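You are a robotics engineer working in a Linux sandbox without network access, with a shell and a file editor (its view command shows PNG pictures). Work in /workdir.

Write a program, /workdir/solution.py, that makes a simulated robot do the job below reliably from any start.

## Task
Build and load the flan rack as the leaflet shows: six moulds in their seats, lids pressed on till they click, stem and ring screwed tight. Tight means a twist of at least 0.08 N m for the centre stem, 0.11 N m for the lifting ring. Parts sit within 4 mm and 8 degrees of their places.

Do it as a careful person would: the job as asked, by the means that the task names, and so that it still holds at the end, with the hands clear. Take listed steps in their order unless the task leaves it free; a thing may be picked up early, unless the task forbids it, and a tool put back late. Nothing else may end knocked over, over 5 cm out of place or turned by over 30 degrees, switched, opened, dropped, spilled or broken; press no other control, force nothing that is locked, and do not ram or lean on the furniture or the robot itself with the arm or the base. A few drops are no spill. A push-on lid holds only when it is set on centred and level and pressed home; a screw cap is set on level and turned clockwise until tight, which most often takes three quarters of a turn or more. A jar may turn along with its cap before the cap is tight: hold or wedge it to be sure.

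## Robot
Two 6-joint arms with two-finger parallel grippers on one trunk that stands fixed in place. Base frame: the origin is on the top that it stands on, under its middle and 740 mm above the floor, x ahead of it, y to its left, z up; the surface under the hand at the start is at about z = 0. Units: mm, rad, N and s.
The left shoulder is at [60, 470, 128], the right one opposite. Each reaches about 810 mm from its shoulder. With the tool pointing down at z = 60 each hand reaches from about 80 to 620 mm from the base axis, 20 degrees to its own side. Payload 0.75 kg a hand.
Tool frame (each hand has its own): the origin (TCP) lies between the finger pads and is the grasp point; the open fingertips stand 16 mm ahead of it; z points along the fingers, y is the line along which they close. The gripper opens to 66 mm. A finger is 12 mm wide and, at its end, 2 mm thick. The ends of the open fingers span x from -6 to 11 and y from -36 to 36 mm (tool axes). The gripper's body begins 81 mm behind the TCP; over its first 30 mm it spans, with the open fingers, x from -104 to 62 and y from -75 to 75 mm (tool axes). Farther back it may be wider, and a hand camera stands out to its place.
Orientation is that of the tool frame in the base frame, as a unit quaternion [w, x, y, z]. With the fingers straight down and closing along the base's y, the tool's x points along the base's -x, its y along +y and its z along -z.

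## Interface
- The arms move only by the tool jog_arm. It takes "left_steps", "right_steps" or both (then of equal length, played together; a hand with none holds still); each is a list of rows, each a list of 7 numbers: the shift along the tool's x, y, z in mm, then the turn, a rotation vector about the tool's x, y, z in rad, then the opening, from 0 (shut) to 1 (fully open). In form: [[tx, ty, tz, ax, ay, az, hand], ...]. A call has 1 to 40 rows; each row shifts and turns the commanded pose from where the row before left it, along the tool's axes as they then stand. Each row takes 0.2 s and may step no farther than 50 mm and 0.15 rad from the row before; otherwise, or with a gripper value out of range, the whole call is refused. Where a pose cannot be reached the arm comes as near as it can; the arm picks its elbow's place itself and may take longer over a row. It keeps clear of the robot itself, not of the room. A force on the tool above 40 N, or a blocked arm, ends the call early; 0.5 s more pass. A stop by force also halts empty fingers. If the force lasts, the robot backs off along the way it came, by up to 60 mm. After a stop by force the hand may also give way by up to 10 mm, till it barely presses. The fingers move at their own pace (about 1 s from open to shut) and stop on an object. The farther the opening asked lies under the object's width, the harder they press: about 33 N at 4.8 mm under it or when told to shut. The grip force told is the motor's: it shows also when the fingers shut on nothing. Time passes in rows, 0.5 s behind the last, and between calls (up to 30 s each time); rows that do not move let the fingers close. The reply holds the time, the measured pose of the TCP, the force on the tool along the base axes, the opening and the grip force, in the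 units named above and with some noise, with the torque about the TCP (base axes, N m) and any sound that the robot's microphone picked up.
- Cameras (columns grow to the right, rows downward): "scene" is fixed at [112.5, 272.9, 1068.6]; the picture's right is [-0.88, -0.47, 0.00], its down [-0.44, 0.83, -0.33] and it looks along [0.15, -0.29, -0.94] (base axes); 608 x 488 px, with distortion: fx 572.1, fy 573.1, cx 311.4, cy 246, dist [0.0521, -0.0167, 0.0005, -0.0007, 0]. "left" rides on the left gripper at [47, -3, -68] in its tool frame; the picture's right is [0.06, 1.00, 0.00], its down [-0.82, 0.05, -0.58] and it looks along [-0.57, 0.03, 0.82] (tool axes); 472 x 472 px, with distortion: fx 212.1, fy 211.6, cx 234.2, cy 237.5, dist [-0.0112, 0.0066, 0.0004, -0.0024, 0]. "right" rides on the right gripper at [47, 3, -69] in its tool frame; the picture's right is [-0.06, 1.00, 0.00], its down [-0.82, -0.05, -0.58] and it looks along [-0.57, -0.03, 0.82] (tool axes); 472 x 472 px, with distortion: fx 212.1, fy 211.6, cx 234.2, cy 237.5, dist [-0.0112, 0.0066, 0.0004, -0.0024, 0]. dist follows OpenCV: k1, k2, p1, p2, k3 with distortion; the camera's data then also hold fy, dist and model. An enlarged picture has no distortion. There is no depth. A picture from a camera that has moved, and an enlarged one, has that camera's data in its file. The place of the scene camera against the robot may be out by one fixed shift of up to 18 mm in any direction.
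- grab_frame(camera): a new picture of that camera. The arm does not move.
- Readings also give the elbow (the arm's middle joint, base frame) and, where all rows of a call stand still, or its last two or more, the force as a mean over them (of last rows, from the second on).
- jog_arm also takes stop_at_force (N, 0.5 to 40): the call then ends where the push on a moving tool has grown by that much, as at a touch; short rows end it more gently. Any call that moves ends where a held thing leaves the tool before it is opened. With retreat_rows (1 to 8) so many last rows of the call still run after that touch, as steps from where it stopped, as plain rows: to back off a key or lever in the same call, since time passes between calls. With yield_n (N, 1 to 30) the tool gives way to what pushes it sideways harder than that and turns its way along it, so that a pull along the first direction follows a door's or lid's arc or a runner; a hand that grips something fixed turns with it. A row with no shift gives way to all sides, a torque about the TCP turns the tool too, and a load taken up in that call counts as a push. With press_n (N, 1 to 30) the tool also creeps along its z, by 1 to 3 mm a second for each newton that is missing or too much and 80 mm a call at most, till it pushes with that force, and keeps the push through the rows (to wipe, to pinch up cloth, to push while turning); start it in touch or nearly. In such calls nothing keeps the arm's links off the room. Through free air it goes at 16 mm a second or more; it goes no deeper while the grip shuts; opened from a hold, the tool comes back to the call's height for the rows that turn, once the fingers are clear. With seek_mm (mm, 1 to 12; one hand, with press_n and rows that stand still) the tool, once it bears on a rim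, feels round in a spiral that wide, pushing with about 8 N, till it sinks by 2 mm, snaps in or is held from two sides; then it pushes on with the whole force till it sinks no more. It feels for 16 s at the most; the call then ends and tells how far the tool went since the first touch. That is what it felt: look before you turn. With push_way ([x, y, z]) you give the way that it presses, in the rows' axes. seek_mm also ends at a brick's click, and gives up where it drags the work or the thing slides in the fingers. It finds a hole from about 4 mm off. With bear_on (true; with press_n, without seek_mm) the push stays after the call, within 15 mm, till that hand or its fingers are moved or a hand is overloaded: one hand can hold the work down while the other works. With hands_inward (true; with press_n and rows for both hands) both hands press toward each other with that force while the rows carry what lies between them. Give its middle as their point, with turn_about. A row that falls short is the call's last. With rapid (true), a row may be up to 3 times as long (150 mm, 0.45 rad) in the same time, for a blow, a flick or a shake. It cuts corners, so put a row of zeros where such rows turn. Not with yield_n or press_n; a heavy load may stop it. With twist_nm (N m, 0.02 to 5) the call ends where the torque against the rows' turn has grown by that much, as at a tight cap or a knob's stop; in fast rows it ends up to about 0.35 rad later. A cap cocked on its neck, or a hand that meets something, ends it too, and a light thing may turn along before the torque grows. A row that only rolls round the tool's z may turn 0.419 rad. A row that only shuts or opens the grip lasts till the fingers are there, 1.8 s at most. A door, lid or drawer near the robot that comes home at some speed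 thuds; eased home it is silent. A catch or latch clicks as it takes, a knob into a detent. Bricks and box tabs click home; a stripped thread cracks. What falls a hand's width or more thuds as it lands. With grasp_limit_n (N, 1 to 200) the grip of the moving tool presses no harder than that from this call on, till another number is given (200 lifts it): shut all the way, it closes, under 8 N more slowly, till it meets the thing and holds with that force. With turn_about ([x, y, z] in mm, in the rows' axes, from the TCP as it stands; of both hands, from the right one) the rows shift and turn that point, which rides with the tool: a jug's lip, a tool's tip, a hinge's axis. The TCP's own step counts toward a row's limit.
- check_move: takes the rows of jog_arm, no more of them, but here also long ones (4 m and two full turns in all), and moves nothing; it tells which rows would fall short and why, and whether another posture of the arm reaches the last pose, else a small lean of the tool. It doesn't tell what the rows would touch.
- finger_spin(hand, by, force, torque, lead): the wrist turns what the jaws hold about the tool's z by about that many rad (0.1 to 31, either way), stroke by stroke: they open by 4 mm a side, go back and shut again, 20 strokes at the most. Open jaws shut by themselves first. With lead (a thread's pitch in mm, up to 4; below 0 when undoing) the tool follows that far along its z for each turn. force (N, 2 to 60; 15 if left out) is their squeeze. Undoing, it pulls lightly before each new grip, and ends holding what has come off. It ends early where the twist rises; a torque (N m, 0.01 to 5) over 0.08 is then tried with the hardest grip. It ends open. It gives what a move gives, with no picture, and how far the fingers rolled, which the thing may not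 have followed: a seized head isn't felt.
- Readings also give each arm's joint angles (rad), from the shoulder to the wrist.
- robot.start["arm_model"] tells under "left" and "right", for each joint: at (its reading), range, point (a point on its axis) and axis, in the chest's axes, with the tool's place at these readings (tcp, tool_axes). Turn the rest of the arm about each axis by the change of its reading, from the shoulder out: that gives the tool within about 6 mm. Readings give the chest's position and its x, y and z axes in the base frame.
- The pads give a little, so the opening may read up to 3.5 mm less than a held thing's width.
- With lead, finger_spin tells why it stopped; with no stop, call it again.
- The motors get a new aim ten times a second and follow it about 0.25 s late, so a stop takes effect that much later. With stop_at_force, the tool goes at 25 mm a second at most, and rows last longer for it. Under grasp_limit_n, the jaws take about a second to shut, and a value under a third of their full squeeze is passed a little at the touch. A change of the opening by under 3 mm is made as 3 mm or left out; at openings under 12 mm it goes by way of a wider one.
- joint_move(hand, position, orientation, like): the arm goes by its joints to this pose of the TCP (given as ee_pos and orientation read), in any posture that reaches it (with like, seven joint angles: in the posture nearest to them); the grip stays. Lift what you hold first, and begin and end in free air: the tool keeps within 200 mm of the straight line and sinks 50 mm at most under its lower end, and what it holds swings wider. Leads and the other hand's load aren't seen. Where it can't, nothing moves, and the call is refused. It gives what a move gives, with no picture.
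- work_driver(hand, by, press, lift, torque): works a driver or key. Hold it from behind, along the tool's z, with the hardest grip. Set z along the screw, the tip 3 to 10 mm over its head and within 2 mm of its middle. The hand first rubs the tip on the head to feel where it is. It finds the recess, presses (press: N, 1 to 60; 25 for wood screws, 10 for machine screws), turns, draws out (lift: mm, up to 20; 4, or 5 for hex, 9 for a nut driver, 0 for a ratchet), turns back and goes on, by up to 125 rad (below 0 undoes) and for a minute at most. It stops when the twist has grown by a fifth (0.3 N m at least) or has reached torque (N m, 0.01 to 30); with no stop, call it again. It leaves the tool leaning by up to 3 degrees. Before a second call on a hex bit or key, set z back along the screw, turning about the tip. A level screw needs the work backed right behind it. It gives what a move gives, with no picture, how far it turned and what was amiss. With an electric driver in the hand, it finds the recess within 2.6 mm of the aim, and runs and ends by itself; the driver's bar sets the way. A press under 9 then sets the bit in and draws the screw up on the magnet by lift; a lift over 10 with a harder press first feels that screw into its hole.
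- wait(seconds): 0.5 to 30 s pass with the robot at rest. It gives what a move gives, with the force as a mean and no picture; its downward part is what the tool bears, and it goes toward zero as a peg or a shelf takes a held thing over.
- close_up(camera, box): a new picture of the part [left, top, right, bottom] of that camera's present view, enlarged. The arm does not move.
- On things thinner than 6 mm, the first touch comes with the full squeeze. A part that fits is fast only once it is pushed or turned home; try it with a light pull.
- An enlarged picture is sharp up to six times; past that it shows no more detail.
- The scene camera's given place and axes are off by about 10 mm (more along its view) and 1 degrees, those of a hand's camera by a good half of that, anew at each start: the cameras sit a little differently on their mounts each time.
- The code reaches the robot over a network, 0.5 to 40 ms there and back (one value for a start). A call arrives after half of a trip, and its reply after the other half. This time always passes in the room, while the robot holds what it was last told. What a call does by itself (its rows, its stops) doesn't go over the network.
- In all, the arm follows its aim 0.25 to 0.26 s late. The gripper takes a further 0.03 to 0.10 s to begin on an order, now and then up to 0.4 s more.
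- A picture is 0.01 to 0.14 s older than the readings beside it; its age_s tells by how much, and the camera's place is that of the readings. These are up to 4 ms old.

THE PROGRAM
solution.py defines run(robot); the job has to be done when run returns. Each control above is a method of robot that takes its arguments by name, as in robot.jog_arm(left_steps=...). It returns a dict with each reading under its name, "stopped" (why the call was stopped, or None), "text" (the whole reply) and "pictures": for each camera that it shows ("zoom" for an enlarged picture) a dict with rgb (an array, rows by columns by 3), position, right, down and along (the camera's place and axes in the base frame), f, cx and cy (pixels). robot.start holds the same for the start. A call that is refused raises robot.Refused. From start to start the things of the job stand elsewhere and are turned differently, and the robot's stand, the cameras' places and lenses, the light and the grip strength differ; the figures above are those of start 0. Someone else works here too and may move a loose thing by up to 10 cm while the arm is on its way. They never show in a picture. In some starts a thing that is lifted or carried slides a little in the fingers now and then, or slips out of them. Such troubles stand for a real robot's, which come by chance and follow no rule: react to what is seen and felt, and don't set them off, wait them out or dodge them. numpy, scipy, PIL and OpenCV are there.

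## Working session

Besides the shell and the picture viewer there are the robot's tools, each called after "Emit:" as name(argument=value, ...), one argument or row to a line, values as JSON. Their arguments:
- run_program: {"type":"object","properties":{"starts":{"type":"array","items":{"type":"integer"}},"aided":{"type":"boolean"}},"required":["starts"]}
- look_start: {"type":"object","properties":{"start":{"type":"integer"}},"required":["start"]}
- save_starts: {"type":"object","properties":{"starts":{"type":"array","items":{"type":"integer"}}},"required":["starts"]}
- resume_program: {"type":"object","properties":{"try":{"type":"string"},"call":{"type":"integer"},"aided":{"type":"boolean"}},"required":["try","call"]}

Start 0 reads:
t: 0.0
left_ee_pos: [345.0, 71.6, 215.4]
left_orientation: [-0.008, 0.003, 1.0, 0.009]
left_ft_force: [0.4, 0.1, 0.9]
left_wrist_torque: [0.01, 0.0, 0.02]
left_opening: 66.0
left_gripper_force: 0.0
left_joint angles: [0.949, 0.517, 0.0, 0.867, 0.002, 1.782, 0.941]
left_elbow: [175.8, 307.0, 358.8]
right_ee_pos: [342.6, -239.7, 239.8]
right_orientation: [-0.008, -0.002, 1.0, -0.006]
right_ft_force: [0.2, -0.6, -0.3]
right_wrist_torque: [-0.02, 0.01, -0.01]
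right_opening: 66.0
right_gripper_force: 0.0
right_joint angles: [0.684, 0.031, 0.0, 1.494, 0.0, 1.637, 0.679]
right_elbow: [113.2, -425.8, 425.9]
chest position: [0.1, -0.0, 127.9]
chest axes: [[1.0, 0.0, 0.0], [0.0, 1.0, 0.0], [0.0, 0.0, 1.0]]
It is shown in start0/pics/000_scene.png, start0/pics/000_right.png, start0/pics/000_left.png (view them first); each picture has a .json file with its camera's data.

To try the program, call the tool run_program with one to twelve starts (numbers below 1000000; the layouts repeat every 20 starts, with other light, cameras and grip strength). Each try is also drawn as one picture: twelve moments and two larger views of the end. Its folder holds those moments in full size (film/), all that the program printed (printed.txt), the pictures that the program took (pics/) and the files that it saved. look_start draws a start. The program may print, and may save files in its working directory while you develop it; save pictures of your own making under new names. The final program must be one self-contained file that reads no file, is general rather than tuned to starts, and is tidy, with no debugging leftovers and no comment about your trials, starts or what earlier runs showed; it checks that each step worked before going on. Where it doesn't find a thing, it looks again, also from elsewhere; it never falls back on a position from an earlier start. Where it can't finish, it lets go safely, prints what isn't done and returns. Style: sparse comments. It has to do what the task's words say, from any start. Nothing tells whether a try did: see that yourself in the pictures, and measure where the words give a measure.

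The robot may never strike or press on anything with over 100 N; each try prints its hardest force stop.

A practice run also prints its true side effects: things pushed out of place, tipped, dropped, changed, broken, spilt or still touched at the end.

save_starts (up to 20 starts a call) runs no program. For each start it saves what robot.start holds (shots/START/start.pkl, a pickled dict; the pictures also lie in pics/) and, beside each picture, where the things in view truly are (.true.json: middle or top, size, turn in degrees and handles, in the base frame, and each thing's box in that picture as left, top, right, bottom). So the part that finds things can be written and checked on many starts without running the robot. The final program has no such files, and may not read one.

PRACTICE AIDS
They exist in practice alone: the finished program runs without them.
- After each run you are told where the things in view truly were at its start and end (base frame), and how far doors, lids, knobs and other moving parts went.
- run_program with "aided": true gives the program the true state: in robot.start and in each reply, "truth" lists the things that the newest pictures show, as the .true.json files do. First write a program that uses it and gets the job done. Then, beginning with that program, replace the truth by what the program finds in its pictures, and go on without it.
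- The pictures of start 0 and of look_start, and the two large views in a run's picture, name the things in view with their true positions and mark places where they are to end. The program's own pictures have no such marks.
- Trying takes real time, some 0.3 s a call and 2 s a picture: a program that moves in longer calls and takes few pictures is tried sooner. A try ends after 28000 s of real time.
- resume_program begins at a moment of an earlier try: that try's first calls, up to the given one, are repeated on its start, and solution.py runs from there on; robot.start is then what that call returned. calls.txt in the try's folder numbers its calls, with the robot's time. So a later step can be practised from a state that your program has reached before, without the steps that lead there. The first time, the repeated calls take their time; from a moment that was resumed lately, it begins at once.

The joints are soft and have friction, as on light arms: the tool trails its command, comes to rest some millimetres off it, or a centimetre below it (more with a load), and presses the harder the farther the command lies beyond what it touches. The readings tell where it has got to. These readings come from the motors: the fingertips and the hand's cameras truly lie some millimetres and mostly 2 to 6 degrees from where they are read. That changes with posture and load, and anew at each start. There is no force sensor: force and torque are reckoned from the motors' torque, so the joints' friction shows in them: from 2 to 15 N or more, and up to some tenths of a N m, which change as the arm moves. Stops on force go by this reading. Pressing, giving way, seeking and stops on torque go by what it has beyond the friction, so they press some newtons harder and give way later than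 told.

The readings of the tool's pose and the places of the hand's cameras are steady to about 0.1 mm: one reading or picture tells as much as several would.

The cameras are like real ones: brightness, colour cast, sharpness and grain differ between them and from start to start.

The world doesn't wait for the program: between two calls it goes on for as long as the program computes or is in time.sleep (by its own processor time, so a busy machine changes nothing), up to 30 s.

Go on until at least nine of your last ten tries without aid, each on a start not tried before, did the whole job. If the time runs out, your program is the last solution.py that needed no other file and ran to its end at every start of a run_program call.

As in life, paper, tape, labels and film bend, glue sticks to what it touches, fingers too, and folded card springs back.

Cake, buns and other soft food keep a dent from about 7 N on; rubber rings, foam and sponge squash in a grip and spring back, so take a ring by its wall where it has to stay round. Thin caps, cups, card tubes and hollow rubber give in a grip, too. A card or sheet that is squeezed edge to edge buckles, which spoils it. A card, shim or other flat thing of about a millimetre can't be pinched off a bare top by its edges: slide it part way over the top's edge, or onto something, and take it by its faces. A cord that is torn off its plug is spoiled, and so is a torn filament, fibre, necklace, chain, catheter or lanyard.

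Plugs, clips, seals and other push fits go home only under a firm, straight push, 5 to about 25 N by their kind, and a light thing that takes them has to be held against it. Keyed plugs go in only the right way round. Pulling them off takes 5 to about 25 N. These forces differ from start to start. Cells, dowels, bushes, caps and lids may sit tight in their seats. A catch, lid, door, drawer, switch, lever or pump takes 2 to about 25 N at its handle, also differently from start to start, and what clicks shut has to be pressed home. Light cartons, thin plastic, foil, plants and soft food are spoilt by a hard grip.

```bash
cd /workdir; ls -laR . | head -50; cat start0/pics/*.json; nproc; python3 -V; pip list 2>/dev/null
```

```text
.:
total 16
drwxr-xr-x  4 agent agent 4096 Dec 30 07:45 .
drwxr-xr-x 22 root  root  4096 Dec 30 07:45 ..
drwxr-xr-x  2 agent agent 4096 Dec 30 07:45 pics
drwxr-xr-x  3 agent agent 4096 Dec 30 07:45 start0

./pics:
total 8
drwxr-xr-x 2 agent agent 4096 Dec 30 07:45 .
drwxr-xr-x 4 agent agent 4096 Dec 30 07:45 ..

./start0:
total 12
drwxr-xr-x 3 agent agent 4096 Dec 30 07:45 .
drwxr-xr-x 4 agent agent 4096 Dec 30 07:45 ..
drwxr-xr-x 2 agent agent 4096 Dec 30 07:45 pics

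./start0/pics:
total 1040
drwxr-xr-x 2 agent agent   4096 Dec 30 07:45 .
drwxr-xr-x 3 agent agent   4096 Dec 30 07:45 ..
-rw-r--r-- 1 agent agent    272 Jan  1  1970 000_left.json
-rw-r--r-- 1 agent agent 317951 Jan  1  1970 000_left.png
-rw-r--r-- 1 agent agent    276 Jan  1  1970 000_right.json
-rw-r--r-- 1 agent agent 312899 Jan  1  1970 000_right.png
-rw-r--r-- 1 agent agent    275 Jan  1  1970 000_scene.json
-rw-r--r-- 1 agent agent 406575 Jan  1  1970 000_scene.png
{"position": [298.5, 67.5, 284.8], "right": [-0.0529, 0.9984, 0.0203], "down": [0.8261, 0.0323, 0.5626], "along": [0.561, 0.0464, -0.8265], "f": 212.1, "cx": 234.2, "cy": 237.5, "fy": 211.6, "dist": [-0.0112, 0.0066, 0.0004, -0.0024, 0], "model": "radial", "age_s": 0.093}{"position": [297.3, -235.9, 309.0], "right": [0.0552, 0.9984, -0.0126], "down": [0.8262, -0.0387, 0.5621], "along": [0.5607, -0.0414, -0.827], "f": 212.1, "cx": 234.2, "cy": 237.5, "fy": 211.6, "dist": [-0.0112, 0.0066, 0.0004, -0.0024, 0], "model": "radial", "age_s": 0.104}{"position": [112.5, 272.9, 1068.6], "right": [-0.8833, -0.4688, 0.0], "down": [-0.4429, 0.8344, -0.328], "along": [0.1538, -0.2897, -0.9447], "f": 572.1, "cx": 311.4, "cy": 246.0, "fy": 573.1, "dist": [0.0521, -0.0167, 0.0005, -0.0007, 0], "model": "radial", "age_s": 0.107}2
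Python 3.13.15
```

View /workdir/start0/pics/000_scene.png

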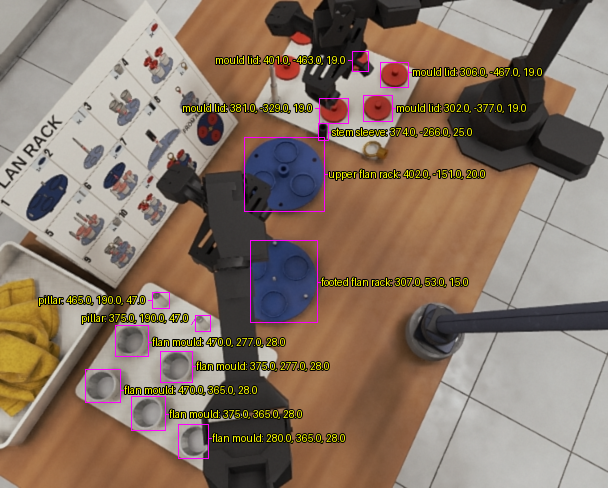

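View /workdir/start0/pics/000_right.png

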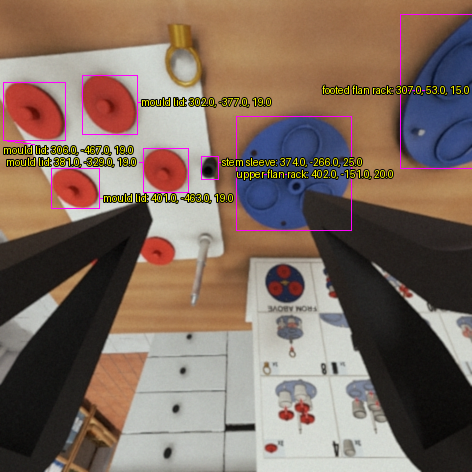

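View /workdir/start0/pics/000_left.png

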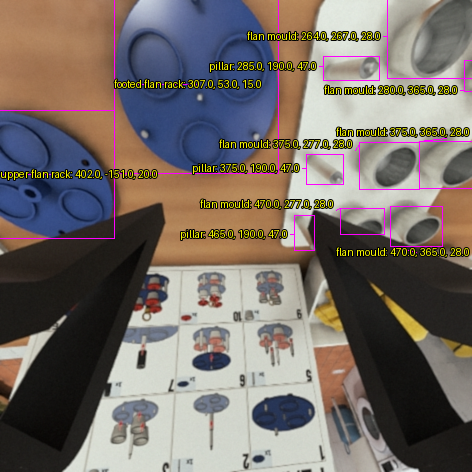

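Emit:
save_starts(
  starts=[0,1,2,3,4,5,6,7,8,9,10,11,12,13,14,15,16,17,18,19],
)

```text
shots/0: start.pkl, pics/000_scene.true.json, pics/000_right.true.json, pics/000_left.true.json
shots/1: start.pkl, pics/000_scene.true.json, pics/000_right.true.json, pics/000_left.true.json
shots/2: start.pkl, pics/000_scene.true.json, pics/000_right.true.json, pics/000_left.true.json
shots/3: start.pkl, pics/000_scene.true.json, pics/000_right.true.json, pics/000_left.true.json
shots/4: start.pkl, pics/000_scene.true.json, pics/000_right.true.json, pics/000_left.true.json
shots/5: start.pkl, pics/000_scene.true.json, pics/000_right.true.json, pics/000_left.true.json
shots/6: start.pkl, pics/000_scene.true.json, pics/000_right.true.json, pics/000_left.true.json
shots/7: start.pkl, pics/000_scene.true.json, pics/000_right.true.json, pics/000_left.true.json
shots/8: start.pkl, pics/000_scene.true.json, pics/000_right.true.json, pics/000_left.true.json
shots/9: start.pkl, pics/000_scene.true.json, pics/000_right.true.json, pics/000_left.true.json
shots/10: start.pkl, pics/000_scene.true.json, pics/000_right.true.json, pics/000_left.true.json
shots/11: start.pkl, pics/000_scene.true.json, pics/000_right.true.json, pics/000_left.true.json
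shots/12: start.pkl, pics/000_scene.true.json, pics/000_right.true.json, pics/000_left.true.json
shots/13: start.pkl, pics/000_scene.true.json, pics/000_right.true.json, pics/000_left.true.json
shots/14: start.pkl, pics/000_scene.true.json, pics/000_right.true.json, pics/000_left.true.json
shots/15: start.pkl, pics/000_scene.true.json, pics/000_right.true.json, pics/000_left.true.json
shots/16: start.pkl, pics/000_scene.true.json, pics/000_right.true.json, pics/000_left.true.json
shots/17: start.pkl, pics/000_scene.true.json, pics/000_right.true.json, pics/000_left.true.json
shots/18: start.pkl, pics/000_scene.true.json, pics/000_right.true.json, pics/000_left.true.json
shots/19: start.pkl, pics/000_scene.true.json, pics/000_right.true.json, pics/000_left.true.json
```

```bash
cd /workdir; ls -R shots | head -30; cat shots/0/pics/*.true.json 2>/dev/null | head -100; python3 -c "
import numpy, scipy, cv2, PIL; print(numpy.__version__, scipy.__version__, cv2.__version__, PIL.__version__)"; free -g
```

```text
shots:
0
1
10
11
12
13
14
15
16
17
18
19
2
3
4
5
6
7
8
9

shots/0:
pics
start.pkl

shots/0/pics:
000_left.json
000_left.png
000_left.true.json
{"time_s": 0.0, "things": [{"name": "footed flan rack", "centre": [307.0, 53.0, 15.0], "size": [162.0, 162.0, 30.0], "yaw": 88.0, "tilt": 0, "foot_top_z": [0.0, 30.0], "box": [114, -3, 278, 173]}, {"name": "pillar", "centre": [285.0, 190.0, 47.0], "size": [14.0, 14.0, 77.0], "yaw": -90.0, "tilt": 0, "foot_top_z": [8.0, 85.0], "box": [323, 56, 379, 80]}, {"name": "pillar", "centre": [375.0, 190.0, 47.0], "size": [14.0, 14.0, 77.0], "yaw": -90.0, "tilt": 0, "foot_top_z": [8.0, 85.0], "box": [306, 154, 343, 184]}, {"name": "pillar", "centre": [465.0, 190.0, 47.0], "size": [14.0, 14.0, 77.0], "yaw": -90.0, "tilt": 0, "foot_top_z":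 [8.0, 85.0], "box": [294, 215, 314, 250]}, {"name": "upper flan rack", "centre": [402.0, -151.0, 20.0], "size": [160.0, 162.0, 24.0], "yaw": -96.0, "tilt": 0, "foot_top_z": [8.0, 32.0], "box": [-9, 110, 114, 238]}, {"name": "flan mould", "centre": [280.0, 365.0, 28.0], "size": [52.0, 52.0, 40.0], "yaw": -90.0, "tilt": 0, "foot_top_z": [8.0, 48.0], "box": [464, 60, 474, 91]}, {"name": "flan mould", "centre": [264.0, 267.0, 28.0], "size": [52.0, 52.0, 40.0], "yaw": 45.0, "tilt": 0, "foot_top_z": [8.0, 48.0], "box": [387, -5, 476, 78]}, {"name": "flan mould", "centre": [375.0, 365.0, 28.0], "size": [52.0, 52.0, 40.0], "yaw": -90.0, "tilt": 0, "foot_top_z": [8.0, 48.0], "box": [419, 141, 473, 188]}, {"name": "flan mould", "centre": [375.0, 277.0, 28.0], "size": [52.0, 52.0, 40.0], "yaw": -90.0, "tilt": 0, "foot_top_z": [8.0, 48.0], "box": [359, 142, 419, 189]}, {"name": "flan mould", "centre": [470.0, 365.0, 28.0], "size": [52.0, 52.0, 40.0], "yaw": -90.0, "tilt": 0, "foot_top_z": [8.0, 48.0], "box": [390, 206, 442, 246]}, {"name": "flan mould", "centre": [470.0, 277.0, 28.0], "size": [52.0, 52.0, 40.0], "yaw": -90.0, "tilt": 0, "foot_top_z": [8.0, 48.0], "box": [340, 208, 384, 234]}, {"name": "stem sleeve", "centre": [374.0, -266.0, 25.0], "size": [19.0, 18.0, 34.0], "yaw": -169.0, "tilt": 0, "foot_top_z": [8.0, 42.0]}, {"name": "mould lid", "centre": [302.0, -377.0, 19.0], "size": [59.0, 59.0, 21.0], "yaw": -87.0, "tilt": 0, "foot_top_z": [8.0, 29.0]}, {"name": "mould lid", "centre": [306.0, -467.0, 19.0], "size": [59.0, 59.0, 21.0], "yaw": -87.0, "tilt": 0, "foot_top_z": [8.0, 29.0]}, {"name": "mould lid", "centre": [381.0, -329.0, 19.0], "size": [59.0, 59.0, 21.0], "yaw": 86.0, "tilt": 0, "foot_top_z": [8.0, 29.0]}, {"name": "mould lid", "centre": [401.0, -463.0, 19.0],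 "size": [59.0, 59.0, 21.0], "yaw": -87.0, "tilt": 0, "foot_top_z": [8.0, 29.0]}]}{"time_s": 0.0, "things": [{"name": "footed flan rack", "centre": [307.0, 53.0, 15.0], "size": [162.0, 162.0, 30.0], "yaw": 88.0, "tilt": 0, "foot_top_z": [0.0, 30.0], "box": [400, 14, 475, 168]}, {"name": "pillar", "centre": [285.0, 190.0, 47.0], "size": [14.0, 14.0, 77.0], "yaw": -90.0, "tilt": 0, "foot_top_z": [8.0, 85.0]}, {"name": "pillar", "centre": [375.0, 190.0, 47.0], "size": [14.0, 14.0, 77.0], "yaw": -90.0, "tilt": 0, "foot_top_z": [8.0, 85.0]}, {"name": "pillar", "centre": [465.0, 190.0, 47.0], "size": [14.0, 14.0, 77.0], "yaw": -90.0, "tilt": 0, "foot_top_z": [8.0, 85.0]}, {"name": "upper flan rack", "centre": [402.0, -151.0, 20.0], "size": [160.0, 162.0, 24.0], "yaw": -96.0, "tilt": 0, "foot_top_z": [8.0, 32.0], "box": [236, 116, 351, 230]}, {"name": "flan mould", "centre": [280.0, 365.0, 28.0], "size": [52.0, 52.0, 40.0], "yaw": -90.0, "tilt": 0, "foot_top_z": [8.0, 48.0]}, {"name": "flan mould", "centre": [264.0, 267.0, 28.0], "size": [52.0, 52.0, 40.0], "yaw": 45.0, "tilt": 0, "foot_top_z": [8.0, 48.0]}, {"name": "flan mould", "centre": [375.0, 365.0, 28.0], "size": [52.0, 52.0, 40.0], "yaw": -90.0, "tilt": 0, "foot_top_z": [8.0, 48.0]}, {"name": "flan mould", "centre": [375.0, 277.0, 28.0], "size": [52.0, 52.0, 40.0], "yaw": -90.0, "tilt": 0, "foot_top_z": [8.0, 48.0]}, {"name": "flan mould", "centre": [470.0, 365.0, 28.0], "size": [52.0, 52.0, 40.0], "yaw": -90.0, "tilt": 0, "foot_top_z": [8.0, 48.0]}, {"name": "flan mould", "centre": [470.0, 277.0, 28.0], "size": [52.0, 52.0, 40.0], "yaw": -90.0, "tilt": 0, "foot_top_z": [8.0, 48.0]}, {"name": "stem sleeve", "centre": [374.0, -266.0, 25.0], "size": [19.0, 18.0, 34.0], "yaw": -169.0, "tilt": 0, "foot_top_z": [8.0, 42.0],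 "box": [201, 156, 218, 179]}, {"name": "mould lid", "centre": [302.0, -377.0, 19.0], "size": [59.0, 59.0, 21.0], "yaw": -87.0, "tilt": 0, "foot_top_z": [8.0, 29.0], "box": [82, 75, 137, 134]}, {"name": "mould lid", "centre": [306.0, -467.0, 19.0], "size": [59.0, 59.0, 21.0], "yaw": -87.0, "tilt": 0, "foot_top_z": [8.0, 29.0], "box": [3, 82, 65, 140]}, {"name": "mould lid", "centre": [381.0, -329.0, 19.0], "size": [59.0, 59.0, 21.0], "yaw": 86.0, "tilt": 0, "foot_top_z": [8.0, 29.0], "box": [143, 148, 188, 192]}, {"name": "mould lid", "centre": [401.0, -463.0, 19.0], "size": [59.0, 59.0, 21.0], "yaw": -87.0, "tilt": 0, "foot_top_z": [8.0, 29.0], "box": [51, 168, 99, 208]}]}{"time_s": 0.0, "things": [{"name": "footed flan rack", "centre": [307.0, 53.0, 15.0], "size": [162.0, 162.0, 30.0], "yaw": 88.0, "tilt": 0, "foot_top_z": [0.0, 30.0], "box": [250, 240, 317, 322]}, {"name": "pillar", "centre": [285.0, 190.0, 47.0], "size": [14.0, 14.0, 77.0], "yaw": -90.0, "tilt": 0, "foot_top_z": [8.0, 85.0]}, {"name": "pillar", "centre": [375.0, 190.0, 47.0], "size": [14.0, 14.0, 77.0], "yaw": -90.0, "tilt": 0, "foot_top_z": [8.0, 85.0], "box": [195, 315, 210, 331]}, {"name": "pillar", "centre": [465.0, 190.0, 47.0], "size": [14.0, 14.0, 77.0], "yaw": -90.0, "tilt": 0, "foot_top_z": [8.0, 85.0], "box": [152, 292, 169, 308]}, {"name": "upper flan rack", "centre": [402.0, -151.0, 20.0], "size": [160.0, 162.0, 24.0], "yaw": -96.0, "tilt": 0, "foot_top_z": [8.0, 32.0], "box": [244, 137, 324, 211]}, {"name": "flan mould", "centre": [280.0, 365.0, 28.0], "size": [52.0, 52.0, 40.0], "yaw": -90.0, "tilt": 0, "foot_top_z": [8.0, 48.0], "box": [178, 424, 208, 458]}, {"name": "flan mould", "centre": [264.0, 267.0, 28.0], "size": [52.0, 52.0, 40.0], "yaw": 45.0, "tilt": 0, "foot_top_z": [8.0, 48.0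]}, {"name": "flan mould", "centre": [375.0, 365.0, 28.0], "size": [52.0, 52.0, 40.0], "yaw": -90.0, "tilt": 0, "foot_top_z": [8.0, 48.0], "box": [131, 396, 165, 430]}, {"name": "flan mould", "centre": [375.0, 277.0, 28.0], "size": [52.0, 52.0, 40.0], "yaw": -90.0, "tilt": 0, "foot_top_z": [8.0, 48.0], "box": [160, 351, 192, 382]}, {"name": "flan mould", "centre": [470.0, 365.0, 28.0], "size": [52.0, 52.0, 40.0], "yaw": -90.0, "tilt": 0, "foot_top_z": [8.0, 48.0], "box": [85, 369, 120, 402]}, {"name": "flan mould", "centre": [470.0, 277.0, 28.0], "size": [52.0, 52.0, 40.0], "yaw": -90.0, "tilt": 0, "foot_top_z": [8.0, 48.0], "box": [115, 325, 148, 356]}, {"name": "stem sleeve", "centre": [374.0, -266.0, 25.0], "size": [19.0, 18.0, 34.0], "yaw": -169.0, "tilt": 0, "foot_top_z": [8.0, 42.0], "box": [318, 123, 328, 140]}, {"name": "mould lid", "centre": [302.0, -377.0, 19.0], "size": [59.0, 59.0, 21.0], "yaw": -87.0, "tilt": 0, "foot_top_z": [8.0, 29.0], "box": [363, 95, 392, 121]}, {"name": "mould lid", "centre": [306.0, -467.0, 19.0], "size": [59.0, 59.0, 21.0], "yaw": -87.0, "tilt": 0, "foot_top_z": [8.0, 29.0], "box": [380, 62, 408, 87]}, {"name": "mould lid", "centre": [381.0, -329.0, 19.0], "size": [59.0, 59.0, 21.0], "yaw": 86.0, "tilt": 0, "foot_top_z": [8.0, 29.0], "box": [319, 98, 348, 123]}, {"name": "mould lid", "centre": [401.0, -463.0, 19.0], "size": [59.0, 59.0, 21.0], "yaw": -87.0, "tilt": 0, "foot_top_z": [8.0, 29.0], "box": [352, 51, 368, 71]}]}2.3.5 1.16.1 4.12.0 12.3.0
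               total        used        free      shared  buff/cache   available
Mem:               3           0           3           0           0           3
Swap:              0           0           0
```

```bash
cd /workdir; mkdir -p tmp; python3 -c "
import pickle, numpy as np
d=pickle.load(open('shots/0/start.pkl','rb'))
for k,v in d.items():
    if k=='pictures':
        for c,p in v.items(): print(c,{a:(b if a!='rgb' else b.shape) for a,b in p.items()})
    else: print(k,repr(v))
from PIL import Image
for n in range(0,20,4):
    im=Image.new('RGB',(608*2,488*2))
    for i in range(4):
        im.paste(Image.open(f'shots/{n+i}/pics/000_scene.png'),((i%2)*608,(i//2)*488))
    im.save(f'tmp/sc{n}.png')
"
```

```text
stopped None
text 't: 0.0\nleft_ee_pos: [345.0, 71.6, 215.4]\nleft_orientation: [-0.008, 0.003, 1.0, 0.009]\nleft_ft_force: [0.4, 0.1, 0.9]\nleft_wrist_torque: [0.01, 0.0, 0.02]\nleft_opening: 66.0\nleft_gripper_force: 0.0\nleft_joint angles: [0.949, 0.517, 0.0, 0.867, 0.002, 1.782, 0.941]\nleft_elbow: [175.8, 307.0, 358.8]\nright_ee_pos: [342.6, -239.7, 239.8]\nright_orientation: [-0.008, -0.002, 1.0, -0.006]\nright_ft_force: [0.2, -0.6, -0.3]\nright_wrist_torque: [-0.02, 0.01, -0.01]\nright_opening: 66.0\nright_gripper_force: 0.0\nright_joint angles: [0.684, 0.031, 0.0, 1.494, 0.0, 1.637, 0.679]\nright_elbow: [113.2, -425.8, 425.9]\nchest position: [0.1, -0.0, 127.9]\nchest axes: [[1.0, 0.0, 0.0], [0.0, 1.0, 0.0], [0.0, 0.0, 1.0]]'
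t 0.0
left_ee_pos [345.0, 71.6, 215.4]
left_orientation [-0.008, 0.003, 1.0, 0.009]
left_ft_force [0.4, 0.1, 0.9]
left_wrist_torque [0.01, 0.0, 0.02]
left_opening 66.0
left_gripper_force 0.0
left_joint angles [0.949, 0.517, 0.0, 0.867, 0.002, 1.782, 0.941]
left_elbow [175.8, 307.0, 358.8]
right_ee_pos [342.6, -239.7, 239.8]
right_orientation [-0.008, -0.002, 1.0, -0.006]
right_ft_force [0.2, -0.6, -0.3]
right_wrist_torque [-0.02, 0.01, -0.01]
right_opening 66.0
right_gripper_force 0.0
right_joint angles [0.684, 0.031, 0.0, 1.494, 0.0, 1.637, 0.679]
right_elbow [113.2, -425.8, 425.9]
chest position [0.1, -0.0, 127.9]
chest axes [[1.0, 0.0, 0.0], [0.0, 1.0, 0.0], [0.0, 0.0, 1.0]]
scene {'position': array([ 112.5,  272.9, 1068.6]), 'right': array([-0.8833, -0.4688,  0.    ]), 'down': array([-0.4429,  0.8344, -0.328 ]), 'along': array([ 0.1538, -0.2897, -0.9447]), 'f': 572.1, 'cx': 311.4, 'cy': 246.0, 'fy': 573.1, 'dist': array([ 0.0521, -0.0167,  0.0005, -0.0007,  0.    ]), 'model': 'radial', 'age_s': 0.107, 'rgb': (488, 608, 3)}
right {'position': array([ 297.3, -235.9,  309. ]), 'right': array([ 0.0552,  0.9984, -0.0126]), 'down': array([ 0.8262, -0.0387,  0.5621]), 'along': array([ 0.5607, -0.0414, -0.827 ]), 'f': 212.1, 'cx': 234.2, 'cy': 237.5, 'fy': 211.6, 'dist': array([-0.0112,  0.0066,  0.0004, -0.0024,  0.    ]), 'model': 'radial', 'age_s': 0.104, 'rgb': (472, 472, 3)}
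left {'position': array([298.5,  67.5, 284.8]), 'right': array([-0.0529,  0.9984,  0.0203]), 'down': array([0.8261, 0.0323, 0.5626]), 'along': array([ 0.561 ,  0.0464, -0.8265]), 'f': 212.1, 'cx': 234.2, 'cy': 237.5, 'fy': 211.6, 'dist': array([-0.0112,  0.0066,  0.0004, -0.0024,  0.    ]), 'model': 'radial', 'age_s': 0.093, 'rgb': (472, 472, 3)}
arm_model {'left': {'at': [0.94946, 0.51679, 0.0, 0.86795, 0.00175, 1.78146, 0.94108], 'range': [[-3.05433, 3.05433], [-1.81514, 1.22173], [0.0, 0.0], [0.03491, 3.10669], [-3.05433, 3.05433], [-1.8326, 2.19911], [-3.05433, 3.05433]], 'point': [[60.0, 470.0, -48.0], [60.0, 470.0, 0.0], [60.0, 470.0, 0.0], [176.4, 307.4, 231.5], [290.8, 147.6, 268.4], [348.0, 67.7, 286.9], [346.4, 69.7, 182.2]], 'axis': [[0.0, 0.0, -1.0], [0.8131, 0.5821, 0.0], [0.0, 0.0, 0.0], [0.8131, 0.5821, 0.0], [-0.5721, 0.7991, -0.185], [0.8133, 0.5818, -0.0017], [0.0157, -0.019, 0.9997]], 'slides': [False, False, False, False, False, False, False], 'tcp': [345.0, 71.5, 87.3], 'tool_axes': [[-0.9999, 0.0078, 0.0151], [0.0081, 0.9998, 0.0189], [-0.0149, 0.019, -0.9997]]}, 'right': {'at': [0.68399, 0.03142, 0.0, 1.494, 0.0007, 1.6366, 0.67963], 'range': [[-3.05433, 3.05433], [-1.81514, 1.22173], [0.0, 0.0], [0.03491, 3.10669], [-3.05433, 3.05433], [-1.8326, 2.19911], [-3.05433, 3.05433]], 'point': [[60.0, -470.0, -48.0], [60.0, -470.0, 0.0], [60.0, -470.0, 0.0], [113.4, -426.4, 298.0], [268.3, -300.2, 307.1], [345.7, -237.1, 311.6], [344.0, -238.4, 206.9]], 'axis': [[0.0, 0.0, 1.0], [-0.6319, 0.7751, 0.0], [0.0, 0.0, 0.0], [-0.6319, 0.7751, 0.0], [0.7743, 0.6312, 0.0453], [-0.6319, 0.7751, 0.0007], [-0.0163, -0.0124, -0.9998]], 'slides': [False, False, False, False, False, False, False], 'tcp': [342.5, -239.6, 111.9], 'tool_axes': [[-0.9999, -0.0035, 0.0155],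 [-0.0037, 0.9999, -0.0123], [-0.0155, -0.0124, -0.9998]]}}
```

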